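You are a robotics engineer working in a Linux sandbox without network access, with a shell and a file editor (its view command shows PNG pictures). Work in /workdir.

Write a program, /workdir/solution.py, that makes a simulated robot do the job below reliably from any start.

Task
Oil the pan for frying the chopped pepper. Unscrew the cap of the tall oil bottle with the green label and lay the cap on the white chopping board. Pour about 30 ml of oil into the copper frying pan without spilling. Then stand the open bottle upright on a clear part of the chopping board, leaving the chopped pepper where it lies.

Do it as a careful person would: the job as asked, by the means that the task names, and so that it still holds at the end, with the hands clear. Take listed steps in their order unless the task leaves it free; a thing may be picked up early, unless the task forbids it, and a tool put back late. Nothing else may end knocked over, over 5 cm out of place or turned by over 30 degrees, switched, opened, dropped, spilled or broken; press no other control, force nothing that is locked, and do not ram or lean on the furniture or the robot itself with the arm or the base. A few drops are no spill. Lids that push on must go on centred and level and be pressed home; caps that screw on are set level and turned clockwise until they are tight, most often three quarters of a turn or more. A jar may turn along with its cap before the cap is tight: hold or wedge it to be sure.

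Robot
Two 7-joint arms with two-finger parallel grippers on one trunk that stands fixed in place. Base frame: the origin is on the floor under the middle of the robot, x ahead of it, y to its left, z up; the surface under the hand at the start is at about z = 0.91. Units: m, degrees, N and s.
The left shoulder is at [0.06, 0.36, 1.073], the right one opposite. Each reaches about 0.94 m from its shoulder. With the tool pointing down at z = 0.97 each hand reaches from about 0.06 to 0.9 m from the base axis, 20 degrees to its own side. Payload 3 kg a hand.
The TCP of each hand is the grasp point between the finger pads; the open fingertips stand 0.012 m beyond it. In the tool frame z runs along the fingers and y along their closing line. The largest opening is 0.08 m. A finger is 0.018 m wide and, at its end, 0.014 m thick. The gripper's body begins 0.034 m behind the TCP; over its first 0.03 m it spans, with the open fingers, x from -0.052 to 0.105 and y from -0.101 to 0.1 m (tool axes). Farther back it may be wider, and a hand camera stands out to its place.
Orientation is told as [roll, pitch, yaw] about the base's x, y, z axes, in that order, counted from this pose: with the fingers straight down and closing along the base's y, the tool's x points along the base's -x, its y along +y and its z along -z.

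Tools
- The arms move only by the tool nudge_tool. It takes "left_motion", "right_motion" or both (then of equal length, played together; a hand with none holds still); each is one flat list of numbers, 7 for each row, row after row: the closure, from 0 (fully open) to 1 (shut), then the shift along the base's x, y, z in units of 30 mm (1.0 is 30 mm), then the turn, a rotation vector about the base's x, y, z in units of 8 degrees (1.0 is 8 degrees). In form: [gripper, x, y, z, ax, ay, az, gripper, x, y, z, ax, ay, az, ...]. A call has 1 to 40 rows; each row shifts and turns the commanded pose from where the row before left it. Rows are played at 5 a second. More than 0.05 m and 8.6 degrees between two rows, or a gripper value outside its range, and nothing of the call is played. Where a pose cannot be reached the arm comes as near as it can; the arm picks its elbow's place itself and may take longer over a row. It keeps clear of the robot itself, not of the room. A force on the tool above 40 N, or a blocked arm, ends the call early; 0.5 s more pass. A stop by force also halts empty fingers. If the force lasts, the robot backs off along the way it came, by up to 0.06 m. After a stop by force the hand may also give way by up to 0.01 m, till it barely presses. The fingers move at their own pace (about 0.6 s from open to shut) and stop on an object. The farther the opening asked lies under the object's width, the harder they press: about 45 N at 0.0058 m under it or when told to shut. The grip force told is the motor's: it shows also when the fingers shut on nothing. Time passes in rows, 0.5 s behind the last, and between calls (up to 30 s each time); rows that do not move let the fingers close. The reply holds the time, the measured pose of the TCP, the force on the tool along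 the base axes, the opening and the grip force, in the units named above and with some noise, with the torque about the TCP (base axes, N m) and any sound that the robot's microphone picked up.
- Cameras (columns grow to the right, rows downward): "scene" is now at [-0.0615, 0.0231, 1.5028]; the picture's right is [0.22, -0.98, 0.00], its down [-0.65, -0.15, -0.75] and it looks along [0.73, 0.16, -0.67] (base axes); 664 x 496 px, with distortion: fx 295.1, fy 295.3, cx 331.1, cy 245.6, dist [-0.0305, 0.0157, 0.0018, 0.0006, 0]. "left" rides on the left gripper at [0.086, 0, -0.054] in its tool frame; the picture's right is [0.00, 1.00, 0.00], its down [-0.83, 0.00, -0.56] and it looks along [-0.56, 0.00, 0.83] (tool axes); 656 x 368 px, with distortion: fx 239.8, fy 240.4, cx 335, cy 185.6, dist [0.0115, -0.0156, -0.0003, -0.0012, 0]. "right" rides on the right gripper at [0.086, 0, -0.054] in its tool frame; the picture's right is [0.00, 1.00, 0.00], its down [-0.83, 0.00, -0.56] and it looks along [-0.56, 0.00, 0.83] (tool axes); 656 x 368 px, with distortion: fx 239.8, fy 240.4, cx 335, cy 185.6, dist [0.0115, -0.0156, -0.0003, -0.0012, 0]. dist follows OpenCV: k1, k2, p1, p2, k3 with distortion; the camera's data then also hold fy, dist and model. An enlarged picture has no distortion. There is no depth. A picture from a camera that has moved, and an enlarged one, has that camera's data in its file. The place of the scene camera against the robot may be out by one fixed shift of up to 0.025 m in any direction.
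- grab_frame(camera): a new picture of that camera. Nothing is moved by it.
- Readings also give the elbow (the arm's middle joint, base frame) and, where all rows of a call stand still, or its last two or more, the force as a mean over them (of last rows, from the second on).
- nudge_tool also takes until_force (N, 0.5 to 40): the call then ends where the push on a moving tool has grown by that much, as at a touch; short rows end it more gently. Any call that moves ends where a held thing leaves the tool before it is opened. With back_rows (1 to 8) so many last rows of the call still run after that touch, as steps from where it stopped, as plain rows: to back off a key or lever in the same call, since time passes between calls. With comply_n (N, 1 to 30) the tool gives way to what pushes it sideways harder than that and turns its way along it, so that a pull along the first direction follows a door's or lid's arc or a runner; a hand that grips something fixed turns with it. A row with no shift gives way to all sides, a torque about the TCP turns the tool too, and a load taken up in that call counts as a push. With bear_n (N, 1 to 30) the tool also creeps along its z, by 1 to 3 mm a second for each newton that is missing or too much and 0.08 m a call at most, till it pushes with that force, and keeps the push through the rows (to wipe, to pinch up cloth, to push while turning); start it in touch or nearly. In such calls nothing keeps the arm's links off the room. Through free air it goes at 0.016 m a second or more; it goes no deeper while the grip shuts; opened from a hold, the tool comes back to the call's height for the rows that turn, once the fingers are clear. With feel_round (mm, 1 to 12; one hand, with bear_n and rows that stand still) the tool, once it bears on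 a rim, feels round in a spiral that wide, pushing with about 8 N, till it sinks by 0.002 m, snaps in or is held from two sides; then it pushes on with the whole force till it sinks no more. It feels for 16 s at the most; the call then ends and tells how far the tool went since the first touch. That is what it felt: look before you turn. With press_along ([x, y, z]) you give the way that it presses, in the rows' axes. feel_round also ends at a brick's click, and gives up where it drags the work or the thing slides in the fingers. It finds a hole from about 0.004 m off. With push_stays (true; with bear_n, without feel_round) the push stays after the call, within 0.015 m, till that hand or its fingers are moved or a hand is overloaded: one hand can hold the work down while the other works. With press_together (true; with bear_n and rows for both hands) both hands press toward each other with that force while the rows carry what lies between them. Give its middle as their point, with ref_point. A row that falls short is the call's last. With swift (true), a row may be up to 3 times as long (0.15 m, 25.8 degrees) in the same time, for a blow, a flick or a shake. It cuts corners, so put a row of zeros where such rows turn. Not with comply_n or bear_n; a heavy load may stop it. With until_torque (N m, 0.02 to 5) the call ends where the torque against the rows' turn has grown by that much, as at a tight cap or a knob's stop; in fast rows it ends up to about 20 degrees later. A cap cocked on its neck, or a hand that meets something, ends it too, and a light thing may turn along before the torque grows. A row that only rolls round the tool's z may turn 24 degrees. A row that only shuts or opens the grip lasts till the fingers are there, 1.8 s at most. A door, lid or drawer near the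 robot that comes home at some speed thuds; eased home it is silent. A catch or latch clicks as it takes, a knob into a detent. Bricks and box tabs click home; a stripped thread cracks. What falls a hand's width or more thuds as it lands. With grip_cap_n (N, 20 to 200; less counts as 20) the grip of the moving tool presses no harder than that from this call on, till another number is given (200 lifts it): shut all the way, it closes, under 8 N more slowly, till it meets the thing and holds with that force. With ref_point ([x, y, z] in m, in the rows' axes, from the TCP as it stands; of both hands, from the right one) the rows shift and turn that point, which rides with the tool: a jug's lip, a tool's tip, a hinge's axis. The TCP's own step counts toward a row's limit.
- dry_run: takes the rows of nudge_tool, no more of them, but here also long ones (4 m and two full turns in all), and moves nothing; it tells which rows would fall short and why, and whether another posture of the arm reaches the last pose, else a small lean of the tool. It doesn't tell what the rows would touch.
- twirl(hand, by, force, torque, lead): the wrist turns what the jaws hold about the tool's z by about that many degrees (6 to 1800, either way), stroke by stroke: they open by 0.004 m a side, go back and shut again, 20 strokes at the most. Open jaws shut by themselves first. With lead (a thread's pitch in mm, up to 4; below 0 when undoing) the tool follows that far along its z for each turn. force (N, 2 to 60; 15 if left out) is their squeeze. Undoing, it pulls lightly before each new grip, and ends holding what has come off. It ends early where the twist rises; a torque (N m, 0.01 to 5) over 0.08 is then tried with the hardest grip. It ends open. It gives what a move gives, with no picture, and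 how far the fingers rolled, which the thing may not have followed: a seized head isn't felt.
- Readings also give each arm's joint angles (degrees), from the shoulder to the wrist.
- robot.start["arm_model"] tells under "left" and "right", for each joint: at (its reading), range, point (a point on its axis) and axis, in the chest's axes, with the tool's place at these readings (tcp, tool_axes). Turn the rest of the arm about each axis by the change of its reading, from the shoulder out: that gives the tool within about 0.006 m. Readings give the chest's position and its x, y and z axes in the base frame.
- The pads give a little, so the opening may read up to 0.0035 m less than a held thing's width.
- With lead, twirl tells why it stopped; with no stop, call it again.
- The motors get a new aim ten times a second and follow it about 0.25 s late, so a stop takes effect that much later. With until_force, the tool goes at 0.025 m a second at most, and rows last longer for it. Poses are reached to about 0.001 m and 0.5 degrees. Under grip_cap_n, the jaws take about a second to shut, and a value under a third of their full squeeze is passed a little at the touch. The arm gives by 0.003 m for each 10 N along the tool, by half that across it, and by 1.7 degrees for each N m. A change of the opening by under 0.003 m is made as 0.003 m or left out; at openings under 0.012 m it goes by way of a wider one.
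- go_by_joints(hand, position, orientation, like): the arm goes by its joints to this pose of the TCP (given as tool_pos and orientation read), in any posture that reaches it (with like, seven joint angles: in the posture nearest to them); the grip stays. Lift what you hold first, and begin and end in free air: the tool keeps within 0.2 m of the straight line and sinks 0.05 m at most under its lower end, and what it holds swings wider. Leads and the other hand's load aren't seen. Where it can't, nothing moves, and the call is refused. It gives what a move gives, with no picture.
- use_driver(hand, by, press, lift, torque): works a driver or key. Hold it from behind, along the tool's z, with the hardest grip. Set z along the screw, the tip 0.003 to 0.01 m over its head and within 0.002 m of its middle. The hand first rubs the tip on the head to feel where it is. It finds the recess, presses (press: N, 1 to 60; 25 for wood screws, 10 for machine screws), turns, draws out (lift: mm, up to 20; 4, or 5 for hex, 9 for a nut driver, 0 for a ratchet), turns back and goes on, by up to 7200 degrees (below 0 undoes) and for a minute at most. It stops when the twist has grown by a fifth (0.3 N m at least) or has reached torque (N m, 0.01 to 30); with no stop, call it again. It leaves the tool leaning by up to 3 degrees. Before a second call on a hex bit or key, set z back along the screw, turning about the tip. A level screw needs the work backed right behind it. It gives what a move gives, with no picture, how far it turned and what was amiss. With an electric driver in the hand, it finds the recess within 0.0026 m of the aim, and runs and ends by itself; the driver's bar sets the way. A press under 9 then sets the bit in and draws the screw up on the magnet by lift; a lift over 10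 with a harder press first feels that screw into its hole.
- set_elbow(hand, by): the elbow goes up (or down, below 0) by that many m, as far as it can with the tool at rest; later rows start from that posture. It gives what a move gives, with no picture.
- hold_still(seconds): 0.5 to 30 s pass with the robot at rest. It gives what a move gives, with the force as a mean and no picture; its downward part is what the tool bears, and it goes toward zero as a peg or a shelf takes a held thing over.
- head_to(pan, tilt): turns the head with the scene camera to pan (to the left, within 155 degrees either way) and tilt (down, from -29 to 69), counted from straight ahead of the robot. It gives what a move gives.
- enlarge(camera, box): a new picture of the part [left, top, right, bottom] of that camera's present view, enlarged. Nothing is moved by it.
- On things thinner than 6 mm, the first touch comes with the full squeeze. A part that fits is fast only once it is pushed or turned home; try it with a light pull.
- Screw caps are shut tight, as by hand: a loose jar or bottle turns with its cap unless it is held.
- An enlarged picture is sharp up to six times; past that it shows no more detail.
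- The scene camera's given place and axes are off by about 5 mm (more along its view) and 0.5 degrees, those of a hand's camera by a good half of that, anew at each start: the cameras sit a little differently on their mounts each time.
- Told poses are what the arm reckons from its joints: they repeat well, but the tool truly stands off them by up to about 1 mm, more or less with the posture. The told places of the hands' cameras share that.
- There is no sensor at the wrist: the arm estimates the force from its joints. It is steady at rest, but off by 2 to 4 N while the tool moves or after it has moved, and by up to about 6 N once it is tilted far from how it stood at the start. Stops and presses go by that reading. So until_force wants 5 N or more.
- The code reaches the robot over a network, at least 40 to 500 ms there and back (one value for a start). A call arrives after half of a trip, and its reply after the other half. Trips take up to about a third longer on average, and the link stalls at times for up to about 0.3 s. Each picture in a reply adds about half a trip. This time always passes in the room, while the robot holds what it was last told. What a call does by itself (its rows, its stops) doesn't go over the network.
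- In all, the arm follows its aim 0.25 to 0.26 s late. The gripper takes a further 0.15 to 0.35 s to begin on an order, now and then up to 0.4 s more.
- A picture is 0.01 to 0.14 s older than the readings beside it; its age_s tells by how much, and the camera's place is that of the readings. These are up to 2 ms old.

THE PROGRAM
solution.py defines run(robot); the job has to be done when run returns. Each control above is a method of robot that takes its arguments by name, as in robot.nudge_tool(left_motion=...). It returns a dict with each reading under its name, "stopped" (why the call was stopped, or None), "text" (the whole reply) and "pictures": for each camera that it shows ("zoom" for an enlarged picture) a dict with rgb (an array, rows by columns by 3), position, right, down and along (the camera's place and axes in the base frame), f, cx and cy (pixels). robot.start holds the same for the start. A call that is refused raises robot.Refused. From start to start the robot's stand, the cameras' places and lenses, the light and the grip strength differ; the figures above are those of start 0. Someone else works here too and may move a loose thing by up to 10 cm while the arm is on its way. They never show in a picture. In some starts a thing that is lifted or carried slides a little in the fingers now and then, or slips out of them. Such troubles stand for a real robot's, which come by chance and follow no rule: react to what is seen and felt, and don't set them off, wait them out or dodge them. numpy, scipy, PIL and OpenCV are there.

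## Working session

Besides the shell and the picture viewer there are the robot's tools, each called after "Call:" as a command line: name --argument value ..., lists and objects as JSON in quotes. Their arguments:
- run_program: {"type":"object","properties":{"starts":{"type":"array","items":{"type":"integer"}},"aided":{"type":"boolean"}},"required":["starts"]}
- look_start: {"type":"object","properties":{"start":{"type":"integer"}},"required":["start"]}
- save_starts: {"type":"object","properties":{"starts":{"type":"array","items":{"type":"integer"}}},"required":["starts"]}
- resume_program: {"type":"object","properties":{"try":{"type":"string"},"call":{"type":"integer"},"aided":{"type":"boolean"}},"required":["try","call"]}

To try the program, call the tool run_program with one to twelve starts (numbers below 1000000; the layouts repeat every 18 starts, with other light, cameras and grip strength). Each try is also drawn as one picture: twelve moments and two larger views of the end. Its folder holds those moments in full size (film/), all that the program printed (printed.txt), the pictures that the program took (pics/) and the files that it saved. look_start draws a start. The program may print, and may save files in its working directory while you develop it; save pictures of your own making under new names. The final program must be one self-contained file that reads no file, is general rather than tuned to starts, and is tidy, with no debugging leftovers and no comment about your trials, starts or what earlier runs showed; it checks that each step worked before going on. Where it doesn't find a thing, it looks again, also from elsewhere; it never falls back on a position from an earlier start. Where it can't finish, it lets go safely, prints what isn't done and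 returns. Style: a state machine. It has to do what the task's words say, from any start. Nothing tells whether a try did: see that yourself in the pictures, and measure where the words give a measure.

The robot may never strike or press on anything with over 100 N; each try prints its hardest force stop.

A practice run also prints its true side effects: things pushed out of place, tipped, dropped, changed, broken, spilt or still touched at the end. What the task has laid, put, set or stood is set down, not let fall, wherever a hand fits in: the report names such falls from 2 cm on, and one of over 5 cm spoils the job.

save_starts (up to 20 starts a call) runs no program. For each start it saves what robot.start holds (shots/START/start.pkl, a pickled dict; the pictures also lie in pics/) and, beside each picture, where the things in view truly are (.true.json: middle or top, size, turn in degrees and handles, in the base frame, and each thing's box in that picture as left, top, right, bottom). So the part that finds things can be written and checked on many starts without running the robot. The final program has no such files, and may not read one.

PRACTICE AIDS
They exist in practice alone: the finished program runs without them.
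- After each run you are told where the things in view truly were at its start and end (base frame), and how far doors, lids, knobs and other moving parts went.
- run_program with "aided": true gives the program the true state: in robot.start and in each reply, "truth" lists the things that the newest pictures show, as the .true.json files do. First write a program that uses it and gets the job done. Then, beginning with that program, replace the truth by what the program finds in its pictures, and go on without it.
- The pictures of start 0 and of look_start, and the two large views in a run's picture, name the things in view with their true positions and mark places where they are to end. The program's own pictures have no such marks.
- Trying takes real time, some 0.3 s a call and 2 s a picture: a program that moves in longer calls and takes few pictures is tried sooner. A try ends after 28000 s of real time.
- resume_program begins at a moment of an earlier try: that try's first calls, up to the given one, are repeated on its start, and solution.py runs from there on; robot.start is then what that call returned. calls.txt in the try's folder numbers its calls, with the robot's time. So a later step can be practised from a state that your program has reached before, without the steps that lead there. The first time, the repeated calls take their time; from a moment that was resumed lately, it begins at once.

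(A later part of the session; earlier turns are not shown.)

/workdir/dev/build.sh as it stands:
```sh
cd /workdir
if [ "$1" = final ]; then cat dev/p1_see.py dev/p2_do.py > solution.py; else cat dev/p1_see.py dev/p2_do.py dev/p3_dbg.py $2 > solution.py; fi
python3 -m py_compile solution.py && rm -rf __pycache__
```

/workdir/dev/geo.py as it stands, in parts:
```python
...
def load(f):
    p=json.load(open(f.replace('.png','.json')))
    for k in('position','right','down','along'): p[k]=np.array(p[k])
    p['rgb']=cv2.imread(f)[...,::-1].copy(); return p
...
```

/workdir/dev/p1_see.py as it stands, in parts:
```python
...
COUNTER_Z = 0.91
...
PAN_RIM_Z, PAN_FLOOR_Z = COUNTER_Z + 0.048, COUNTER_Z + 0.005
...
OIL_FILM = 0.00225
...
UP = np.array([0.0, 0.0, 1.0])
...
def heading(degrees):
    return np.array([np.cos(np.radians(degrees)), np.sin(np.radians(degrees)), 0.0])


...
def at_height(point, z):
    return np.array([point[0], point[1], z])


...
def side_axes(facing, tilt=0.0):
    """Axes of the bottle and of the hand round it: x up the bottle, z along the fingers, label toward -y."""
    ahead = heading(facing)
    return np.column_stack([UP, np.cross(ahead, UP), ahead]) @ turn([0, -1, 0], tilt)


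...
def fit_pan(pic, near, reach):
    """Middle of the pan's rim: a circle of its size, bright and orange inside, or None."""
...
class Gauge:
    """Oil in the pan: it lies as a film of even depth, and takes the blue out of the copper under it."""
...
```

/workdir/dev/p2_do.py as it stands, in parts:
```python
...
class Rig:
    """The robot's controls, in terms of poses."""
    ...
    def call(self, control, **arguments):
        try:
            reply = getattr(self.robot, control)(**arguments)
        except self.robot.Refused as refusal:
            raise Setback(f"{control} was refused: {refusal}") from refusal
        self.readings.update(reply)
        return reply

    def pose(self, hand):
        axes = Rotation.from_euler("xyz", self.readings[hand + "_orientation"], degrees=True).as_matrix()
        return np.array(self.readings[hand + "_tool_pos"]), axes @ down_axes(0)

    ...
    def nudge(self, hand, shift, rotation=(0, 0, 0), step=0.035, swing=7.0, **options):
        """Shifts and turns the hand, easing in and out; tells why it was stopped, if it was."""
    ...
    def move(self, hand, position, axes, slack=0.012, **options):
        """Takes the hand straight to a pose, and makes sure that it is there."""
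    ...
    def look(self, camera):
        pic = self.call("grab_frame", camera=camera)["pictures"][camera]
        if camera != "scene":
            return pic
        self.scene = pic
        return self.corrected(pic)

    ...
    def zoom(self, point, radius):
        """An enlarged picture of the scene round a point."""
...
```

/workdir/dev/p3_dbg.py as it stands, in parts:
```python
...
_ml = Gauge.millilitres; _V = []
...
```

```bash
cd /workdir; cat dev/p2_do.py
```

```text
# ---------------------------------------------------------------- the robot

class Setback(Exception):
    """A step did not go as it should."""


def within_reach(hand, point, reach):
    """The point, drawn toward the hand's shoulder till it is no farther from it than reach."""
    outward = at_height(point - SHOULDER[hand], 0)
    return point - outward * max(1 - reach / np.linalg.norm(outward), 0)


class Rig:
    """The robot's controls, in terms of poses."""

    def __init__(self, robot):
        self.robot = robot
        self.readings = dict(robot.start)
        self.closure = {"left": 0.0, "right": 0.0}
        self.scene = robot.start["pictures"]["scene"]
        self.scene_shift = np.zeros(3)

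    def call(self, control, **arguments):
        try:
            reply = getattr(self.robot, control)(**arguments)
        except self.robot.Refused as refusal:
            raise Setback(f"{control} was refused: {refusal}") from refusal
        self.readings.update(reply)
        return reply

    def pose(self, hand):
        axes = Rotation.from_euler("xyz", self.readings[hand + "_orientation"], degrees=True).as_matrix()
        return np.array(self.readings[hand + "_tool_pos"]), axes @ down_axes(0)

    def grips(self, hand, narrowest, widest):
        return self.closure[hand] == 1 and narrowest < self.readings[hand + "_gripper_width"] < widest

    def jaws(self, hand, closure, **options):
        self.closure[hand] = closure
        self.call("nudge_tool", **{hand + "_motion": [closure, 0, 0, 0, 0, 0, 0] * 3}, **options)

    def nudge(self, hand, shift, rotation=(0, 0, 0), step=0.035, swing=7.0, **options):
        """Shifts and turns the hand, easing in and out; tells why it was stopped, if it was."""
        count = int(np.ceil(max(np.linalg.norm(shift) / step, np.linalg.norm(rotation) / swing, 1)))
        shares = np.r_[1 / 3, 2 / 3, np.ones(count - 1), 2 / 3, 1 / 3] if count > 2 else np.ones(count)
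        way = np.r_[np.divide(shift, 0.03), np.divide(rotation, 8)]
        rows = [np.r_[self.closure[hand], way * share] for share in shares / shares.sum()]
        for first in range(0, len(rows), 40):
            motion = {hand + "_motion": np.ravel(rows[first:first + 40]).tolist()}
            stopped = self.call("nudge_tool", **motion, **options)["stopped"]
            if stopped:
                return stopped
        return None

    def way_to(self, hand, position, axes):
        here, facing = self.pose(hand)
        return position - here, Rotation.from_matrix(axes @ facing.T).as_rotvec(degrees=True)

    def move(self, hand, position, axes, slack=0.012, **options):
        """Takes the hand straight to a pose, and makes sure that it is there."""
        for _ in range(2):
            stopped = self.nudge(hand, *self.way_to(hand, position, axes), **options)
            if stopped:
                raise Setback(f"the {hand} hand was stopped: {stopped}")
            shift, rotation = map(np.linalg.norm, self.way_to(hand, position, axes))
            if shift < slack and rotation < 4:
                return
        raise Setback(f"the {hand} hand stays {shift:.3f} m and {rotation:.0f} degrees from its aim")

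    def lower(self, hand, z):
        """Lowers the hand till what it holds lands, which should be with the TCP at this height."""
        for _ in range(3):
            way = z - 0.012 - self.pose(hand)[0][2]
            touched = self.nudge(hand, way * UP, step=0.003, until_force=7)
            if touched and abs(self.pose(hand)[0][2] - z) < 0.007:
                return
            if not touched or self.pose(hand)[0][2] < z:
                break
            self.nudge(hand, 0.004 * UP)
        raise Setback(f"what the {hand} hand holds did not land where it should")

    def rise(self, hand):
        """Draws the hand back along its fingers, then up above the bottle's height."""
        position, axes = self.pose(hand)
        if position[2] < CLEAR_Z - 0.01:
            position = position - 0.1 * axes[:, 2] + 0.02 * UP
            position[2] = min(position[2], CLEAR_Z)
            self.nudge(hand, *self.way_to(hand, position, axes), step=0.02)
        if position[2] < CLEAR_Z - 0.01:
            position = within_reach(hand, at_height(position, CLEAR_Z), 0.68)
            self.nudge(hand, *self.way_to(hand, position, axes))

    def park(self, hand):
        self.rise(hand)
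        self.move(hand, PARK[hand], down_axes(0), slack=0.05)

    def look(self, camera):
        pic = self.call("grab_frame", camera=camera)["pictures"][camera]
        if camera != "scene":
            return pic
        self.scene = pic
        return self.corrected(pic)

    def look_round(self, head_pose):
        self.call("head_to", pan=head_pose[0], tilt=head_pose[1])
        return self.look("scene")

    def corrected(self, scene_pic):
        return dict(scene_pic, position=scene_pic["position"] + self.scene_shift)

    def zoom(self, point, radius):
        """An enlarged picture of the scene round a point."""
        view = self.corrected(self.scene)
        size = np.array(view["rgb"].shape[1::-1])
        half = np.minimum(size * view["f"] * radius / ((point - view["position"]) @ view["along"]) / size[1], size / 2)
        middle = np.clip(project(view, point), half, size - half)
        box = [int(edge) for edge in (*(middle - half), *(middle + half))]
        return self.corrected(self.call("enlarge", camera="scene", box=box)["pictures"]["zoom"])

    def sight_cap(self, hand, top, above, reach):
        """Middle of the cap's top, from two turns of the wrist so that the camera's own error cancels, or None."""
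        sightings = []
        for yaw in (-65, 35) if hand == "left" else (40, -60):
            for _ in range(2):
                self.move(hand, top + above * UP, down_axes(yaw))
                seen = fit_cap(self.look(hand), top, reach)
                if seen is None:
                    return None
                if apart(seen, top) < 0.02:
                    break
                top = seen
            sightings.append((seen[:2], self.pose(hand)[1][:2, :2]))
        (first, first_axes), (second, second_axes) = sightings
        error = np.linalg.solve(first_axes - second_axes, first - second)
        return at_height(first - first_axes @ error, top[2]) if np.linalg.norm(error) < 0.015 else None


# ---------------------------------------------------------------- the job

State = Enum("State", "FIND_BOTTLE GRASP_BOTTLE UNSCREW_CAP FIND_CAP LAY_CAP POUR STAND_BOTTLE CHECK "
                      "RECOVER REGRIP DONE")


class Job:
    """One method for each state; each does its step, checks it and returns the next state."""

    def __init__(self, robot):
        self.rig = Rig(robot)
        self.foot, self.facing = None, 90.0      # where the bottle last stood
        self.hold = None                         # how it sits in the right hand, while it is held
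        self.cap_off, self.cap_held = False, False
        self.cap = None                          # middle of the cap's top, where it was last seen
        self.cap_laid = False
        self.board, self.pan, self.gauge = None, None, None
        self.oil, self.flow_tilt = 0.0, None
        self.bottle_stood = False

    @property
    def poured(self):
        return self.oil >= OIL_ML - OIL_SHORT_ML

    def undone(self):
        steps = [(self.cap_off, "unscrewing the cap"), (self.cap_laid, "laying the cap on the board"),
                 (self.poured, f"pouring {OIL_ML:.0f} ml (about {self.oil:.0f} ml are in the pan)"),
                 (self.bottle_stood, "standing the bottle on the board")]
        return [name for done, name in steps if not done]

    def next_step(self):
        if self.cap_off and not self.cap_laid:
            return State.LAY_CAP if self.cap_held else State.FIND_CAP
        if self.bottle_stood:
            return State.CHECK
        if self.hold is None:
            return State.FIND_BOTTLE
        if not self.cap_off:
            return State.UNSCREW_CAP
        return State.STAND_BOTTLE if self.poured else State.POUR

    # ------------------------------------------------------------ taking the bottle

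    def see_bottle(self, near, facings):
        return fit_standing_bottle(self.rig.zoom(near + 0.11 * UP, 0.15), near, facings)

    def confirm_bottle(self, within):
        seen = self.see_bottle(self.foot, [self.facing])
        if seen is None or apart(seen[0], self.foot) > within:
            raise Setback("the bottle is no longer where it was")
        return seen

    def search_bottle(self):
        for attempt, head_pose in enumerate(HEAD_POSES[:1] + HEAD_POSES):
            if attempt == 1:
                self.rig.park("right")
            rough = spot_bottle(self.rig.look_round(head_pose))
            if rough is not None and self.board is not None and self.board.inset(rough) > 0:
                rough = at_height(rough, BOARD_Z)
            seen = None if rough is None else self.see_bottle(rough, range(50, 131, 20))
            if seen is not None:
                return seen
        raise Setback("no upright bottle with a green label is in sight")

    def find_bottle(self):
        """Finds the bottle by its label, fixes its place by its cap, and brings the hand down beside it."""
        rig = self.rig
        rig.rise("right")
        rig.park("left")
        self.foot, self.facing = self.search_bottle()
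        if not self.cap_off:
            top = rig.sight_cap("right", self.foot + CAP_TOP * UP, 0.09, 0.08)
            if top is None:
                raise Setback("the cap is not seen on the bottle")
            seen_foot, _ = self.confirm_bottle(0.008)
            self.foot = top - CAP_TOP * UP
            shift, _ = fit_camera_shift(rig.zoom(seen_foot + 0.11 * UP, 0.15), self.foot, seen_foot, self.facing)
            rig.scene_shift = rig.scene_shift + shift
        for back, height in ((0.14, 0.34), (0.13, 0.17), (0.065, GRIP_HEIGHT)):
            self.confirm_bottle(0.008)
            rig.move("right", self.foot - back * heading(self.facing) + height * UP, side_axes(self.facing))
        return State.GRASP_BOTTLE

    def grasp_bottle(self):
        """From just beside the bottle, takes it by its body."""
        rig = self.rig
        self.foot, self.facing = self.confirm_bottle(0.03)
        hold = Hold(GRIP_HEIGHT, GRIP_GAP, 0.0)
        position, axes = hold.tool_pose(self.foot, side_axes(self.facing))
        rig.move("right", position - 0.06 * axes[:, 2], axes, slack=0.003)
        rig.move("right", position, axes, step=0.005, until_force=10)
        self.confirm_bottle(0.008)
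        rig.jaws("right", 1.0)
        self.hold = hold
        self.check_hold()
        return self.next_step()

    # ------------------------------------------------------------ moving the bottle

    def bottle_pose(self):
        return self.hold.bottle_pose(*self.rig.pose("right"))

    def tilt(self):
        return float(np.degrees(np.arccos(np.clip(self.bottle_pose()[1][2, 0], -1, 1))))

    def check_hold(self, strict=True, pic=None):
        """Sees how the bottle sits in the fingers. A small slide is allowed for, a large one is a setback."""
        foot, axes = self.bottle_pose()
        pic = self.rig.zoom(foot + 0.1 * axes[:, 0], 0.15) if pic is None else pic
        hold = fit_hold(pic, self.rig.pose("right"), self.hold)
        if hold is None or not self.rig.grips("right", 0.055, 0.072):
            raise Setback("the bottle is not seen in the hand")
        self.hold = hold
        if strict and (abs(hold.height - GRIP_HEIGHT) > 0.014 or hold.gap > 0.016 or abs(hold.lean) > 8):
            raise Setback("the bottle has slid in the fingers")

    def carry(self, waist, axes, strict=True, slack=0.012):
        """Takes the bottle's waist to a place in short legs, checking the hold after each."""
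        for _ in range(40):
            foot, now = self.bottle_pose()
            shift = waist - foot - GRIP_HEIGHT * now[:, 0]
            rotation = Rotation.from_matrix(axes @ now.T).as_rotvec(degrees=True)
            legs = int(np.ceil(max(np.linalg.norm(shift) / 0.035, np.linalg.norm(rotation) / 15, 1)))
            then = turn(rotation, 1 / legs) @ now
            then_foot = foot + GRIP_HEIGHT * (now[:, 0] - then[:, 0]) + shift / legs
            self.rig.move("right", *self.hold.tool_pose(then_foot, then), slack=slack, step=0.012, swing=4)
            self.check_hold(strict)
            if legs == 1:
                return
        raise Setback("the bottle does not follow the hand")

    def carry_upright(self, place, facing, strict=True):
        """Lifts the bottle a little and takes it to just above a place."""
        foot, axes = self.bottle_pose()
        z = max(place[2], self.foot[2]) + 0.018 + GRIP_HEIGHT
        if foot[2] + GRIP_HEIGHT < z - 0.005:
            self.carry(at_height(foot, z), axes, strict)
        self.carry(at_height(place, z), side_axes(facing), strict)

    def set_down(self, z):
        foot, _ = self.bottle_pose()
        self.rig.lower("right", self.rig.pose("right")[0][2] + z - foot[2])
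        self.check_hold(strict=False)
        foot, axes = self.bottle_pose()
        self.foot, self.facing = at_height(foot, z), azimuth(axes[:, 2])

    def let_go(self):
        """Opens the hand, slowly at first, and draws it back from the standing bottle."""
        self.rig.jaws("right", 0.16)
        self.rig.jaws("right", 0.0)
        self.hold = None
        self.rig.nudge("right", -0.06 * heading(self.facing), step=0.015)

    def put_back(self):
        """Stands the held bottle on the counter: where it is if that is free, else where it last stood."""
        if self.tilt() > 30:
            self.tip_back()
        foot, axes = self.bottle_pose()
        self.carry(foot + GRIP_HEIGHT * UP, side_axes(azimuth(axes[:, 2])), strict=False)
        near_board = self.board is not None and self.board.inset(foot) > -0.05
        near_pan = self.pan is not None and apart(foot, self.pan) < PAN_RADIUS + 0.07
        if near_board or near_pan or apart(foot, self.foot) > 0.02:
            self.carry_upright(self.foot, self.facing, strict=False)
        self.set_down(self.foot[2])
        self.let_go()

    def regrip(self):
        self.put_back()
        return State.GRASP_BOTTLE

    # ------------------------------------------------------------ the board and the cap

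    def survey_board(self):
        """Looks down on the board with the left camera, and gives that picture."""
        rig = self.rig
        rig.rise("left")
        guess = self.board or fit_board(rig.look("scene"), WORK_CENTRE, 0.45) or Board(WORK_CENTRE + [0.1, 0], 0)
        centre = guess.centre[:2]
        for aside in (0.0, 0.12, -0.1):
            stand = within_reach("left", at_height(centre + [-0.18, 0.12 + aside], CLEAR_Z), 0.68)
            rig.move("left", stand, down_axes(-25, 10), slack=0.03)
            pic = rig.look("left")
            board = fit_board(pic, centre, 0.3)
            if board is not None:
                self.board = board
                return pic
        raise Setback("the chopping board is not in sight")

    def unscrew_cap(self):
        """The right hand holds the bottle on the counter, within reach of the left, which undoes the cap."""
        rig = self.rig
        if apart(self.foot, SHOULDER["left"]) > 0.665:
            self.carry_upright(self.unscrewing_place(), self.facing)
            self.set_down(self.foot[2])
        rig.rise("left")
        foot, axes = self.bottle_pose()
        top = at_height(foot + CAP_TOP * axes[:, 0], self.foot[2] + CAP_TOP)
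        rig.move("left", top + [-0.03, 0.03, 0.07], down_axes(-45), slack=0.03)
        top = rig.sight_cap("left", top, 0.027, 0.03)
        if top is None:
            raise Setback("the cap is not seen on the bottle")
        rig.move("left", top + 0.027 * UP, down_axes(0))
        rig.move("left", top - 0.005 * UP, down_axes(0), slack=0.002, step=0.012)
        reply = rig.call("twirl", hand="left", by=-900, force=30, torque=2, lead=-3)
        if "come off" not in reply["text"]:
            rig.jaws("left", 0.0)
            raise Setback(f"the cap has not come off: {reply['stopped']}")
        self.cap_off, self.cap = True, top
        return self.lift_cap()

    def unscrewing_place(self):
        """The free place nearest to the bottle at which the left hand reaches over the cap."""
        pic = self.rig.look("scene")
        pan, board = self.find_pan(), fit_board(pic, WORK_CENTRE, 0.45)
        places = plan_grid(self.foot, 0.25, 0.005, self.foot[2]).reshape(-1, 3)
        free = (apart(places, pan) > PAN_RADIUS + 0.08) & (places[:, 0] > min(self.foot[0], pan[0]) - 0.03)
        if board is not None:
            free &= board.inset(places) < -0.07
        cost = apart(places, self.foot) + 10 * np.maximum(apart(places, SHOULDER["left"]) - 0.65, 0)
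        return places[np.argmin(np.where(free, cost, np.inf))]

    def lift_cap(self):
        self.rig.jaws("left", 1.0, grip_cap_n=20)
        self.cap_held = True
        self.rig.nudge("left", 0.035 * UP, step=0.008)
        self.check_cap()
        return State.LAY_CAP

    def check_cap(self):
        if not self.rig.grips("left", 0.016, 0.038):
            raise Setback("the cap is not in the left hand")

    def lay_cap(self):
        """Lays the cap on a bare part of the board that the left hand reaches, well away from the bottle."""
        rig = self.rig
        pic = self.survey_board()
        self.check_cap()
        places, room = clearance(pic, self.board.centre, 0.25)
        room = np.minimum(room, self.board.inset(places))
        merit = (np.minimum(room, 0.055) - 0.1 * apart(places, SHOULDER["left"])
                 - np.maximum(0.19 - apart(places, self.foot), 0))
        place = places[peak(merit)]
        if room[peak(merit)] < 0.03:
            raise Setback("the board has no room for the cap")
        outward = place - SHOULDER["left"]
        axes = down_axes(azimuth(outward), np.clip(200 * (apart(outward, (0, 0)) - 0.74), 10, 30))
        for height in (0.22, 0.06):
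            self.cap = rig.pose("left")[0]
            rig.move("left", place - height * axes[:, 2], axes, slack=0.02)
            self.check_cap()
        self.cap = place + CAP_HEIGHT * UP
        _, room = clearance(rig.look("left"), place, 0.03)
        if room[len(room) // 2, len(room) // 2] < 0.02:
            raise Setback("the place for the cap is no longer bare")
        rig.move("left", place + 0.03 * UP, axes, step=0.015)
        rig.lower("left", BOARD_Z + 0.017)
        self.release_cap()
        self.see_cap_on_board(rig.look("left"))
        return self.next_step()

    def release_cap(self):
        """Opens the hand, and does so afresh if the cap goes aside with a finger; then draws the hand back."""
        rig = self.rig
        held = cap_offset(rig.look("left"), *rig.pose("left"))
        for _ in range(4):
            rig.jaws("left", 0.25)
            if abs(cap_offset(rig.look("left"), *rig.pose("left")) - held) < 0.006:
                break
            rig.jaws("left", 1.0)
            rig.nudge("left", -0.002 * UP, step=0.001, until_force=7)
        rig.jaws("left", 0.25)
        self.cap_held = False
        rig.nudge("left", -0.08 * rig.pose("left")[1][:, 2], step=0.02)
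        rig.closure["left"] = 0.0

    def see_cap_on_board(self, pic):
        cap = fit_cap(pic, self.cap, 0.13)
        self.cap_laid = cap is not None and self.board.inset(cap) > 0.02
        if not self.cap_laid:
            raise Setback("the cap is not seen on the board")
        self.cap = cap

    def find_cap(self):
        """Looks for a cap that has got away, on the bottle's neck first, and picks it up."""
        rig = self.rig
        rig.jaws("left", 0.0)
        pic = self.survey_board()
        if self.hold is not None and fit_cap(rig.zoom(self.foot + CAP_TOP * UP, 0.08), self.foot + CAP_TOP * UP, 0.02) is not None:
            self.cap_off = False
            return State.UNSCREW_CAP
        near = at_height(self.cap, COUNTER_Z + CAP_HEIGHT)
        top = fit_cap(pic, near, 0.35)
        for x, y in ((0.45, 0.1), (0.35, -0.05), (0.3, 0.3), (0.55, 0.35)):
            if top is not None:
                break
            rig.move("left", np.array([x, y, CLEAR_Z + 0.03]), down_axes(-20), slack=0.03)
            top = fit_cap(rig.look("left"), near, 0.45)
        if top is None:
            raise Setback("the cap is not in sight")
        ground = BOARD_Z if self.board.inset(top) > 0 else COUNTER_Z
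        self.cap = at_height(top, ground + CAP_HEIGHT)
        outward = self.cap - SHOULDER["left"]
        axes = down_axes(azimuth(outward), np.clip(200 * (apart(outward, (0, 0)) - 0.74), 0, 30))
        rig.move("left", self.cap - 0.2 * axes[:, 2], axes, slack=0.03)
        rig.move("left", self.cap - 0.05 * axes[:, 2], axes)
        top = fit_cap(rig.look("left"), self.cap, 0.05)
        if top is None:
            raise Setback("the cap is not where it was seen")
        rig.move("left", top - 0.04 * axes[:, 2], axes)
        rig.move("left", top - 0.004 * UP, axes, step=0.005, until_force=8)
        return self.lift_cap()

    # ------------------------------------------------------------ pouring

    def find_pan(self):
        for head_pose in [None] + HEAD_POSES:
            pic = self.rig.look("scene") if head_pose is None else self.rig.look_round(head_pose)
            rough = fit_pan(pic, WORK_CENTRE, 0.55)
            self.pan = None if rough is None else fit_pan(self.rig.zoom(rough, 0.17), rough, 0.04)
            if self.pan is not None:
                return self.pan
        raise Setback("the frying pan is not in sight")

    def tip_to(self, tilt, strict=True):
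        """Puts the bottle at this tilt on its way from upright beside the pan to mouth over the middle."""
        tilts = [0, 20, 55, 70]
        back = np.interp(tilt, tilts, [0.24, 0.23, 0.19, 0.185])
        z = COUNTER_Z + np.interp(tilt, tilts, [0.135, 0.147, 0.14, 0.12])
        waist = at_height(self.pan - back * heading(POUR_FACING), z)
        waist = within_reach("right", waist, max(0.76, apart(waist, SHOULDER["right"]) - 0.03))
        self.carry(waist, side_axes(POUR_FACING, tilt), strict, slack=0.02)

    def tip_back(self):
        for tilt in (60, 20, 0):
            if tilt < self.tilt():
                self.tip_to(tilt, strict=False)

    def watch_pan(self):
        """A picture of pan and label together, in which both are where they should be."""
        pic = self.rig.zoom(self.pan - 0.06 * heading(POUR_FACING) + 0.01 * UP, 0.2)
        pan = fit_pan(pic, self.pan, 0.12)
        if pan is None or apart(pan, self.pan) > 0.015:
            raise Setback("the pan is no longer where it was")
        return pic

    def pour(self):
        """Tips the bottle over the pan till the puddle is as large as the oil asked for makes it."""
        rig = self.rig
        rig.park("left")
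        self.find_pan()
        self.carry_upright(at_height(self.pan - 0.24 * heading(POUR_FACING), COUNTER_Z), POUR_FACING)
        for tilt in (20, 55):
            self.watch_pan()
            self.tip_to(tilt)
        self.gauge = self.gauge or Gauge(self.watch_pan(), self.pan)
        for _ in range(5):
            self.tip_to(65 if self.flow_tilt is None else self.flow_tilt - 6)
            try:
                self.trickle()
            finally:
                rig.nudge("right", 0.01 * UP, 12 * self.bottle_pose()[1][:, 1], swing=6)
            rig.call("hold_still", seconds=4)
            self.oil = self.gauge.millilitres(self.watch_pan(), self.pan)
            if self.poured:
                self.tip_back()
                return self.next_step()
        raise Setback("too little oil has come")

    def trickle(self):
        """Tips by small steps, keeping the flow slow, till what is out and on its way makes the amount."""
        readings = []
        lean = self.hold.lean
        while self.tilt() < 110 and len(readings) < 120:
            pic = self.watch_pan()
            readings.append((self.rig.readings["time_s"], self.gauge.millilitres(pic, self.pan)))
            (then, before), (now, volume) = readings[-2:][0], readings[-1]
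            rate = max(volume - before, 0) / max(now - then, 0.5)
            flowing = volume > readings[0][1] + 0.7
            if flowing:
                self.flow_tilt = self.tilt()
            if volume + 2.4 * rate >= OIL_ML:
                return
            self.check_hold(pic=pic)
            if abs(self.hold.lean - lean) > 2.5:
                return
            if flowing:
                step = 0.3 if rate < 1.2 else -0.5 if rate > 4.5 else 0.0
            else:
                step = np.interp(self.tilt(), [70, 85], [2.0, 0.7])
            self.rig.nudge("right", np.zeros(3), -step * self.bottle_pose()[1][:, 1])
        raise Setback("no more oil comes")

    # ------------------------------------------------------------ finishing

    def stand_bottle(self):
        """Stands the bottle on the barest part of the board."""
        rig = self.rig
        self.carry_upright(self.foot, STAND_FACING)
        pic = self.survey_board()
        places, room = clearance(pic, self.board.centre, 0.25)
        margin = np.minimum(room - 0.04, self.board.inset(places) - 0.04)
        merit = np.minimum(margin, 0.02) - 0.04 * apart(places, self.foot)
        place = places[peak(merit)]
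        if margin[peak(merit)] < 0.003:
            raise Setback("the board has no room for the bottle")
        self.carry_upright(place, STAND_FACING)
        board = fit_board(rig.look("left"), self.board.centre, 0.15)
        if board is None or apart(board.centre, self.board.centre) > 0.012:
            raise Setback("the board is no longer where it was")
        self.carry_upright(place, STAND_FACING)
        self.set_down(BOARD_Z)
        self.let_go()
        self.bottle_stood = True
        return State.CHECK

    def check(self):
        """With the hands clear, makes sure that bottle and cap are on the board."""
        self.rig.rise("right")
        self.see_cap_on_board(self.survey_board())
        self.rig.park("left")
        seen = self.see_bottle(self.foot, [self.facing])
        if seen is None or self.board.inset(seen[0]) < BOTTLE_HALF:
            self.bottle_stood = False
            raise Setback("the bottle is not seen standing on the board")
        return State.DONE

    # ------------------------------------------------------------ setbacks

    def recover(self):
        """Sees what the hands still hold, and picks the state that mends the setback."""
        self.cap_held = self.cap_held and self.rig.grips("left", 0.016, 0.038)
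        if self.hold is None:
            return self.next_step()
        if not self.rig.grips("right", 0.02, 0.078):
            self.rig.jaws("right", 0.0)
            self.hold = None
            return self.next_step()
        if self.tilt() > 30:
            self.tip_back()
        try:
            self.check_hold()
        except Setback:
            self.rig.rise("left")
            return State.REGRIP
        return self.next_step()

    def put_cap_down(self):
        if self.cap_held:
            self.rig.rise("left")
            place = at_height(self.foot + [-0.05, 0.16, 0], COUNTER_Z)
            for z in (CLEAR_Z, COUNTER_Z + 0.08):
                self.rig.move("left", at_height(place, z), down_axes(-90), slack=0.03)
            self.rig.nudge("left", -0.08 * UP, step=0.004, until_force=7)
            self.rig.jaws("left", 0.0)

    def put_bottle_down(self):
        if self.hold is not None:
            self.put_back()

    def give_up(self):
        """Sets down what the hands hold, and takes them out of the way."""
        for action in (self.put_cap_down, lambda: self.rig.park("left"),
                       self.put_bottle_down, lambda: self.rig.rise("right")):
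            try:
                action()
            except Setback as setback:
                print(f"While letting go: {setback}.")


def run(robot):
    job = Job(robot)
    state, setbacks = State.FIND_BOTTLE, Counter()
    while state is not State.DONE:
        try:
            state = getattr(job, state.name.lower())()
        except Setback as setback:
            print(f"{state.name}: {setback}.")
            setbacks[state] += 1
            if setbacks[state] > 4:
                job.give_up()
                print("Not done: " + "; ".join(job.undone() or ["the last check"]) + ".")
                return
            state = State.RECOVER
    print(f"Done: about {job.oil:.0f} ml of oil are in the pan; cap and bottle are on the board.")
```

```bash
cd /workdir; cat dev/p3_dbg.py; echo -------; cat dev/x_cal.py
```

```text
# ---- development only
import pickle as _pk
np.set_printoptions(precision=3, suppress=True, linewidth=200)
_LOG = []; _TR = open("trace.txt", "w")
def _t(*a): print(*a, file=_TR, flush=True)
def _fmt(v):
    if isinstance(v, dict): return "pic"
    if isinstance(v, (tuple, list)): return "(" + ", ".join(_fmt(x) for x in v) + ")"
    if isinstance(v, np.ndarray): return str(v) if v.size < 5 else "arr"
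    return f"{v:.3f}" if isinstance(v, float) else str(v)
_N = [0]; _SC = [0]; _ST = ["-"]
_climb = climb
def climb(*a):
    r = _climb(*a); _SC[0] = r[1]; return r
def _wrap(name):
    f = globals()[name]
    def g(*a, **k):
        r = f(*a, **k); _t("   ", _N[0], name, "->", _fmt(r), f"s{_SC[0]:.2f}")
        if name not in ("fit_hold", "fit_pan") or r is None: _LOG.append((_N[0], _ST[0], name, [tuple(x) if isinstance(x, tuple) else x for x in a], None if name == "clearance" else tuple(r) if isinstance(r, tuple) else r))
        return r
    globals()[name] = g
for _n in "spot_bottle fit_standing_bottle fit_camera_shift fit_hold fit_cap cap_offset fit_pan fit_board clearance".split(): _wrap(_n)
_call = Rig.call
def _c(s, control, **k):
    r = _call(s, control, **k); _N[0] += 1; t = s.readings
    if control not in ("enlarge", "grab_frame"):
        h = "left" if "left_motion" in k or k.get("hand") == "left" else "right"
        _t(_N[0], control, t["time_s"], h[0], t[h + "_tool_pos"], t[h + "_orientation"], "F", t[h + "_contact_force"], "w", t[h + "_gripper_width"], "q", np.round(t[h + "_joint angles"]).astype(int), r["stopped"] or "")
    for l in r["text"].split("\n"):
        if l.startswith("sound") or "heard" in l: _t("SOUND", l); print("SOUND", _N[0], _ST[0], l)
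    return r
Rig.call = _c
_ml = Gauge.millilitres; _V = []
def _m(s, pic, pan):
    v = _ml(s, pic, pan); _t("    ML", round(v, 1), "tilt", round(_J[0].tilt(), 1)); _V.append(f"{_J[0].tilt():.1f}:{v:.1f}") if v > 0 else None; return v
Gauge.millilitres = _m
_J = [None]
def _ws(name):
    f = getattr(Job, name)
    def g(s):
        _J[0] = s; _ST[0] = name; _t("STATE", name, _N[0])
        try: return f(s)
        except Setback as e: _t("SETBACK", e); print("at call", _N[0], end=" "); raise
    setattr(Job, name, g)
for _s in State:
    if _s is not State.DONE: _ws(_s.name.lower())
def _level(j, tag):
    p = j.rig.call("enlarge", camera="right", box=[215, 60, 455, 368])["pictures"]["zoom"]; _LOG.append((_N[0], tag, "level", [p, j.foot, j.facing], j.oil))
_g = Job.grasp_bottle; _k = Job.check
Job.grasp_bottle = lambda s: (_level(s, "before"), _g(s))[1]
Job.check = lambda s: (_level(s, "after"), _k(s))[1]
_run = run
def run(robot):
    try: _run(robot)
    finally:
        print(" ".join(_V)); _pk.dump(_LOG, open("log.pkl", "wb"))
-------

def run(robot):
    rig = Rig.__new__(Rig); rig.robot = robot; rig.readings = dict(robot.start); rig.closure = {"left": 0.0, "right": 1.0}; rig.scene_shift = np.zeros(3)
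    rig.look("scene"); T = {t["name"]: t for t in rig.readings["truth"]}
    pan = at_height(np.array(T["frying pan"]["centre"]) - [0, .097, 0], PAN_RIM_Z); h = heading(115); out = []
    def at(t, **k):
        rig.move("right", at_height(pan - np.interp(t, [0, 20, 55, 70], [.245, .235, .193, .187]) * h, COUNTER_Z + np.interp(t, [0, 20, 55, 70], [.135, .149, .144, .13])), side_axes(115, t), swing=4, **k)
    def level(tag):
        rig.call("hold_still", seconds=6)
        out.append((tag, rig.call("enlarge", camera="right", box=[225, 200, 445, 330])["pictures"]["zoom"], rig.pose("right"), rig.zoom(pan, .17), pan))
    def tip():
        for t in (20, 55, 80): at(t)
    def back():
        rig.nudge("right", 0 * UP, 12 * rig.pose("right")[1][:, 1], swing=6); rig.call("hold_still", seconds=3)
        for t in (55, 20, 0): at(t)
    at(0); level("start"); tip(); at(87); rig.call("hold_still", seconds=5); back(); level("tilt only")
    G = Gauge(out[0][3], pan); t = 88.0; V = 0
    for target in (4, 15, 27, 42):
        tip(); at(t - 1)
        while True:
            rig.nudge("right", 0 * UP, -0.3 * rig.pose("right")[1][:, 1]); rig.call("hold_still", seconds=1.5)
            V = _ml(G, rig.zoom(pan, .17), pan)
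            if V > target: break
        t = np.degrees(np.arccos(rig.pose("right")[1][2, 0])) - .5; back(); level(f"{target}"); print(target, t, _ml(G, out[-1][3], pan))
    tip(); at(t - 3); rig.call("hold_still", seconds=2); F = []
    rig.call("nudge_tool", right_motion=[1, 0, 0, 0, *(-rig.pose("right")[1][:, 1] * 12 / 8)], swift=True)
    for i in range(50):
        r = rig.call("hold_still", seconds=0.5); F.append([r["time_s"], *r["right_mean force"], *r["right_moment"]])
    print(np.array(F)[:, 3].round(2)); back(); level("big")
    _pk.dump((out, F), open("cal.pkl", "wb"))
```

```bash
cd /workdir; cat > dev/x_cal2.py <<'EOF'

def run(robot):
    rig = Rig.__new__(Rig); rig.robot = robot; rig.readings = dict(robot.start); rig.closure = {"left": 0.0, "right": 1.0}; rig.scene_shift = np.zeros(3)
    rig.look("scene"); T = {t["name"]: t for t in rig.readings["truth"]}
    pan = at_height(np.array(T["frying pan"]["centre"]) - [0, .097, 0], PAN_RIM_Z); h = heading(115)
    seen = fit_pan(rig.zoom(pan, .2), pan, .06); print("pan", pan, seen)
    def at(t, **k):
        rig.move("right", at_height(pan - np.interp(t, [0, 20, 55, 70], [.245, .235, .193, .187]) * h, COUNTER_Z + np.interp(t, [0, 20, 55, 70], [.135, .149, .144, .13])), side_axes(115, t), swing=4, **k)
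    def back():
        rig.nudge("right", 0 * UP, 12 * rig.pose("right")[1][:, 1], swing=6); rig.call("hold_still", seconds=3)
    for t in (0, 20, 55): at(t)
    G = Gauge(rig.zoom(seen, .17), seen); at(80); at(86)
    area = lambda: _ml(G, rig.zoom(seen, .17), seen) / OIL_FILM / 100
    while True:
        rig.nudge("right", 0 * UP, -0.5 * rig.pose("right")[1][:, 1]); rig.call("hold_still", seconds=.5)
        if area() > 3: break
    rig.nudge("right", 0 * UP, -0.5 * rig.pose("right")[1][:, 1])
    print("tilt", np.degrees(np.arccos(rig.pose("right")[1][2, 0])))
    F = []
    for i in range(45):
        r = rig.call("hold_still", seconds=0.8); f = [r["time_s"], *r["right_mean force"], *r["right_moment"]]
        a = area(); F.append([rig.readings["time_s"], a, *f])
        if a > 260: break
    print(np.array(F)[:, [0, 1, 2, 5, 6, 7]].round(3)); back(); print(area())
    _pk.dump(F, open("cal.pkl", "wb"))
EOF
sh dev/build.sh dev dev/x_cal2.py
```

```text
(no output)
```

Call:
resume_program --try "013_start13" --call 66 --aided true

```text
start 13: the program ran to its end; ended at 177 s after 74 calls; force stops 0; side effects: oil tipped; oil is still touched; picture: runs/020_start13/film.png
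truly, at the start (base frame, m): olive oil bottle middle [0.525, -0.1, 1.054], turned -90.0 degrees; frying pan middle [0.505, 0.397, 0.953], turned -90.0 degrees; chopping board top [0.81, -0.02, 0.919], turned -88.0 degrees; lid middle [0.525, -0.1, 1.191], turned -90.0 degrees
truly, at the end (base frame, m): olive oil bottle middle [0.573, 0.155, 1.039], turned -72.0 degrees; frying pan middle [0.505, 0.397, 0.953], turned -90.0 degrees; chopping board top [0.81, -0.02, 0.919], turned -88.0 degrees; lid middle [0.723, 0.123, 0.929], turned -121.0 degrees; jalapeno piece middle [0.783, -0.004, 0.922], turned -88.0 degrees; jalapeno piece middle [0.786, -0.013, 0.927], turned -91.0 degrees; jalapeno piece middle [0.799, 0.009, 0.926], turned -68.0 degrees; jalapeno piece middle [0.796, 0.001, 0.922], turned -90.0 degrees; jalapeno piece middle [0.794, -0.008, 0.925], turned -76.0 degrees; jalapeno piece middle [0.8, -0.007, 0.927], turned -101.0 degrees; jalapeno piece middle [0.79, -0.027, 0.926], turned -90.0 degrees; jalapeno piece middle [0.837, 0.06, 0.923], turned -90.0 degrees; chopping board middle [0.81, 0.0, 0.914], turned -88.0 degrees; jalapeno piece middle [0.803, -0.023, 0.925], turned -90.0 degrees; jalapeno piece middle [0.794, -0.038, 0.928], turned -94.0 degrees; jalapeno piece middle [0.812, -0.021, 0.928], turned -99.0 degrees
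truly, parts that move: top drawer unit drawer slides from 0 (shut) to 475 (open) mm: 0 at the start, 0 to 0 on the way, 0 at the end; gas range front left knob turns from 0 (shut) to 160 (open) degrees: 0 at the start, 0 to 0 on the way, 0 at the end; second drawer unit drawer slides from 0 (shut) to 475 (open) mm: 0 at the start, 0 to 0 on the way, 0 at the end
pan [0.505 0.3   0.958] [0.525 0.32  0.958]
tilt 91.4
[[149.8   53.49 149.8   -3.59  -0.09  -0.08]
 [151.3   78.15 151.3   -3.5   -0.08  -0.05]
 [152.7  101.26 152.7   -3.46  -0.07  -0.09]
 [154.2  121.7  154.2   -3.42  -0.07  -0.08]
 [155.6  139.76 155.6   -3.42  -0.06  -0.09]
 [157.   155.97 157.    -3.38  -0.07  -0.08]
 [158.5  170.49 158.5   -3.32  -0.08  -0.08]
 [159.9  184.75 159.9   -3.32  -0.09  -0.09]
 [161.4  200.07 161.4   -3.31  -0.07  -0.09]
 [162.8  214.12 162.8   -3.29  -0.09  -0.1 ]
 [164.3  225.97 164.3   -3.28  -0.07  -0.1 ]
 [165.7  234.97 165.7   -3.26  -0.07  -0.1 ]
 [167.2  243.56 167.2   -3.23  -0.07  -0.1 ]
 [168.6  251.   168.6   -3.22  -0.08  -0.1 ]
 [170.   257.87 170.    -3.2   -0.08  -0.09]
 [171.5  260.97 171.5   -3.19  -0.09  -0.1 ]]
253.05999999999997
```

```bash
cd /workdir; python3 - <<'EOF'
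s=open('dev/x_cal2.py').read()
s=s.replace("""        rig.nudge("right", 0 * UP, -0.5 * rig.pose("right")[1][:, 1]); rig.call("hold_still", seconds=.5)
        if area() > 3: break
    rig.nudge("right", 0 * UP, -0.5 * rig.pose("right")[1][:, 1])
""","""        rig.nudge("right", 0 * UP, -0.4 * rig.pose("right")[1][:, 1]); rig.call("hold_still", seconds=.5)
        if area() > 1.5: break
""").replace("seconds=0.8","seconds=1.5").replace("a > 260","a > 220").replace("print(np.array(F)[:, [0, 1, 2, 5, 6, 7]].round(3)); back(); print(area())","print(np.array(F)[::3, [0, 1, 5]].round(2).tolist()); back(); print(area()); [at(t) for t in (55, 20, 0)]")
open('dev/x_cal2.py','w').write(s)
EOF
sh dev/build.sh dev dev/x_cal2.py
```

```text
(no output)
```

Call:
resume_program --try "013_start16" --call 75 --aided true

```text
start 16: the program ran to its end; ended at 319 s after 143 calls; force stops 0; side effects: oil is still touched; picture: runs/021_start16/film.png
truly, at the start (base frame, m): olive oil bottle middle [0.575, -0.15, 1.054], turned -90.0 degrees; frying pan middle [0.555, 0.347, 0.953], turned -90.0 degrees; chopping board top [0.86, -0.07, 0.919], turned -88.0 degrees; lid middle [0.575, -0.15, 1.191], turned -90.0 degrees
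truly, at the end (base frame, m): olive oil bottle middle [0.656, 0.032, 1.074], turned -67.0 degrees; frying pan middle [0.555, 0.347, 0.953], turned -90.0 degrees; chopping board top [0.86, -0.07, 0.919], turned -88.0 degrees; lid middle [0.775, 0.074, 0.929], turned -124.0 degrees; chopping board middle [0.86, -0.05, 0.914], turned -88.0 degrees; top drawer unit drawer middle [0.641, -0.119, 0.785], slid to 0.0 (shut 0.0, open 0.475); whole jalapeno middle [1.024, -0.109, 0.922], turned -92.0 degrees; second drawer unit drawer middle [0.641, -0.119, 0.64], slid to 0.0 (shut 0.0, open 0.475)
truly, parts that move: top drawer unit drawer slides from 0 (shut) to 475 (open) mm: 0 at the start, 0 to 0 on the way, 0 at the end; second drawer unit drawer slides from 0 (shut) to 475 (open) mm: 0 at the start, 0 to 0 on the way, 0 at the end
pan [0.555 0.25  0.958] [0.563 0.248 0.958]
tilt 91.50000000000001
[[189.9, 41.31, -3.91], [197.8, 97.58, -3.76], [205.6, 134.43, -3.69], [213.3, 167.11, -3.63], [221.1, 180.06, -3.64], [228.9, 179.38, -3.57], [236.7, 179.55, -3.59], [244.6, 181.08, -3.56], [252.5, 181.36, -3.54], [260.2, 181.09, -3.53], [268.2, 180.77, -3.53], [276.1, 180.81, -3.53], [283.9, 181.47, -3.53], [291.7, 180.82, -3.57], [299.6, 180.77, -3.56]]
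186.04
```

Call:
resume_program --try "013_start13" --call 66 --aided true

```text
start 13: the program ran to its end; ended at 259 s after 137 calls; force stops 0; side effects: oil is still touched; picture: runs/022_start13/film.png
truly, at the start (base frame, m): olive oil bottle middle [0.525, -0.1, 1.054], turned -90.0 degrees; frying pan middle [0.505, 0.397, 0.953], turned -90.0 degrees; chopping board top [0.81, -0.02, 0.919], turned -88.0 degrees; lid middle [0.525, -0.1, 1.191], turned -90.0 degrees
truly, at the end (base frame, m): olive oil bottle middle [0.606, 0.084, 1.069], turned -66.0 degrees; frying pan middle [0.505, 0.397, 0.953], turned -90.0 degrees; chopping board top [0.81, -0.02, 0.919], turned -88.0 degrees; lid middle [0.723, 0.123, 0.929], turned -121.0 degrees; chopping board middle [0.81, 0.0, 0.914], turned -88.0 degrees; top drawer unit drawer middle [0.591, -0.069, 0.785], slid to 0.0 (shut 0.0, open 0.475); whole jalapeno middle [0.974, -0.059, 0.922], turned -92.0 degrees; second drawer unit drawer middle [0.591, -0.069, 0.64], slid to 0.0 (shut 0.0, open 0.475)
truly, parts that move: top drawer unit drawer slides from 0 (shut) to 475 (open) mm: 0 at the start, 0 to 0 on the way, 0 at the end; second drawer unit drawer slides from 0 (shut) to 475 (open) mm: 0 at the start, 0 to 0 on the way, 0 at the end
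pan [0.505 0.3   0.958] [0.525 0.32  0.958]
tilt 90.2
[[151.7, 24.85, -2.67], [158.1, 70.75, -2.57], [164.6, 86.1, -2.55], [171.0, 86.32, -2.51], [177.5, 86.37, -2.49], [183.9, 86.37, -2.44], [190.4, 86.36, -2.48], [196.8, 86.37, -2.47], [203.3, 86.34, -2.45], [209.7, 86.38, -2.47], [216.1, 86.33, -2.43], [222.6, 86.39, -2.4], [229.0, 86.33, -2.41], [235.5, 86.35, -2.4], [241.9, 86.3, -2.35]]
91.25
```

```bash
cd /workdir; python3 - <<'EOF'
import pickle, numpy as np
for r in ("020_start13","021_start16","022_start13"):
    F=np.array(pickle.load(open(f"runs/{r}/cal.pkl","rb")))
    t,a,tf,fz=F[:,0],F[:,1],F[:,2],F[:,5]
    dt=np.median(np.diff(t)); hold=0.8 if r.startswith("020") else 1.5
    m=a<min(a.max()-1.5,228); m[np.argmin(m)]=True
    af=np.interp(tf-hold/2,t,a)
    m[0]=False
    k=np.polyfit(af[m],fz[m],1); res=fz[m]-np.polyval(k,af[m])
    print(r,m.sum(),"film mm",k[0]/9.81/0.915e-3*10,"res",res.std(), "rate",np.round(np.diff(a)/np.diff(t),1)[:16])
    print(np.round(fz,2))
EOF
cat runs/021_start16/calls.txt | tail -5; grep -rn "spil" runs/*/printed.txt | head
```

```text
020_start13 11 film mm 1.6575989810536482 res 0.012999054124397872 rate [16.4 16.5 13.6 12.9 11.6  9.7 10.2 10.2 10.   7.9  6.4  5.7  5.3  4.9
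  2.1]
[-3.59 -3.5  -3.46 -3.42 -3.42 -3.38 -3.32 -3.32 -3.31 -3.29 -3.28 -3.26
 -3.23 -3.22 -3.2  -3.19]
021_start16 21 film mm 2.219616138478198 res 0.02008407536077605 rate [ 8.5  7.8  5.2  4.5  4.7  5.   4.3  4.   4.5  2.5  1.5  0.9 -0.8  0.1
  0.5  0.1]
[-3.91 -3.83 -3.8  -3.76 -3.72 -3.71 -3.69 -3.67 -3.63 -3.63 -3.63 -3.63
 -3.64 -3.59 -3.58 -3.57 -3.57 -3.59 -3.59 -3.59 -3.57 -3.56 -3.54 -3.54
 -3.54 -3.54 -3.53 -3.53 -3.53 -3.55 -3.53 -3.53 -3.52 -3.53 -3.53 -3.53
 -3.53 -3.54 -3.55 -3.57 -3.57 -3.56 -3.56 -3.59 -3.6 ]
022_start13 5 film mm 2.3336555308628144 res 0.01425668880776661 rate [ 8.2  7.4  5.9  5.4  1.6  0.   0.   0.1 -0.  -0.   0.   0.   0.1 -0.1
  0.  -0. ]
[-2.67 -2.64 -2.64 -2.57 -2.56 -2.55 -2.55 -2.53 -2.52 -2.51 -2.53 -2.52
 -2.49 -2.47 -2.46 -2.44 -2.45 -2.46 -2.48 -2.48 -2.5  -2.47 -2.45 -2.45
 -2.45 -2.44 -2.46 -2.47 -2.47 -2.46 -2.43 -2.41 -2.4  -2.4  -2.41 -2.41
 -2.41 -2.4  -2.39 -2.4  -2.37 -2.36 -2.35 -2.33 -2.33]
214 310.0 s hold_still
215 310.3 s enlarge
216 313.1 s nudge_tool
217 316.2 s nudge_tool
218 318.8 s nudge_tool
```

```bash
cd /workdir; cat > dev/x_cal3.py <<'EOF'

def run(robot):
    rig = Rig.__new__(Rig); rig.robot = robot; rig.readings = dict(robot.start); rig.closure = {"left": 0.0, "right": 1.0}; rig.scene_shift = np.zeros(3)
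    rig.look("scene"); T = {t["name"]: t for t in rig.readings["truth"]}
    pan = at_height(np.array(T["frying pan"]["centre"]) - [0, .097, 0], PAN_RIM_Z); h = heading(115); out = []
    seen = fit_pan(rig.zoom(pan, .2), pan, .06)
    def at(t, **k):
        rig.move("right", at_height(pan - np.interp(t, [0, 20, 55, 70], [.245, .235, .193, .187]) * h, COUNTER_Z + np.interp(t, [0, 20, 55, 70], [.135, .149, .144, .13])), side_axes(115, t), swing=4, **k)
    def weigh(tag):
        f = []
        for i in range(3):
            at(0); rig.nudge("right", 0.02 * UP, step=.004); a = rig.call("hold_still", seconds=2)["right_mean force"][2]
            rig.nudge("right", 0.02 * UP, step=.01); rig.nudge("right", -0.02 * UP, step=.004); b = rig.call("hold_still", seconds=2)["right_mean force"][2]
            f.append((a, b))
        at(0); rig.call("hold_still", seconds=2)
        out.append((tag, rig.call("enlarge", camera="right", box=[225, 200, 445, 330])["pictures"]["zoom"], rig.pose("right"), rig.zoom(pan, .17), pan, f))
        print(tag, f, np.mean(f), _ml(G, rig.zoom(seen, .17), seen) / OIL_FILM / 100)
    at(0); G = Gauge(rig.zoom(seen, .17), seen); weigh("start")
    for target in (70, 170):
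        for t in (20, 55, 80, 88): at(t)
        while _ml(G, rig.zoom(seen, .17), seen) / OIL_FILM / 100 < target:
            rig.nudge("right", 0 * UP, -0.4 * rig.pose("right")[1][:, 1])
        rig.nudge("right", 0 * UP, 12 * rig.pose("right")[1][:, 1], swing=6); rig.call("hold_still", seconds=3)
        for t in (55, 20, 0): at(t)
        weigh(str(target))
    _pk.dump(out, open("cal.pkl", "wb"))
EOF
sh dev/build.sh dev dev/x_cal3.py
```

```text
(no output)
```

Call:
resume_program --try "013_start13" --call 66 --aided true

```text
start 13: the program ran to its end; ended at 294 s after 139 calls; force stops 0; side effects: oil is still touched; picture: runs/023_start13/film.png
truly, at the start (base frame, m): olive oil bottle middle [0.525, -0.1, 1.054], turned -90.0 degrees; frying pan middle [0.505, 0.397, 0.953], turned -90.0 degrees; chopping board top [0.81, -0.02, 0.919], turned -88.0 degrees; lid middle [0.525, -0.1, 1.191], turned -90.0 degrees
truly, at the end (base frame, m): olive oil bottle middle [0.605, 0.085, 1.069], turned -66.0 degrees; frying pan middle [0.505, 0.397, 0.953], turned -90.0 degrees; chopping board top [0.81, -0.02, 0.919], turned -88.0 degrees; lid middle [0.723, 0.123, 0.929], turned -121.0 degrees; chopping board middle [0.81, 0.0, 0.914], turned -88.0 degrees; top drawer unit drawer middle [0.591, -0.069, 0.785], slid to 0.0 (shut 0.0, open 0.475); whole jalapeno middle [0.974, -0.059, 0.922], turned -92.0 degrees; second drawer unit drawer middle [0.591, -0.069, 0.64], slid to 0.0 (shut 0.0, open 0.475)
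truly, parts that move: top drawer unit drawer slides from 0 (shut) to 475 (open) mm: 0 at the start, 0 to 0 on the way, 0 at the end; second drawer unit drawer slides from 0 (shut) to 475 (open) mm: 0 at the start, 0 to 0 on the way, 0 at the end
start [(-4.78, -3.53), (-4.38, -3.68), (-4.77, -2.6)] -3.956666666666667 0.0
70 [(-5.37, -2.24), (-3.35, -3.15), (-3.98, -2.8)] -3.481666666666667 153.77
170 [(-4.23, -2.14), (-4.26, -2.18), (-4.58, -1.91)] -3.216666666666667 230.88
```

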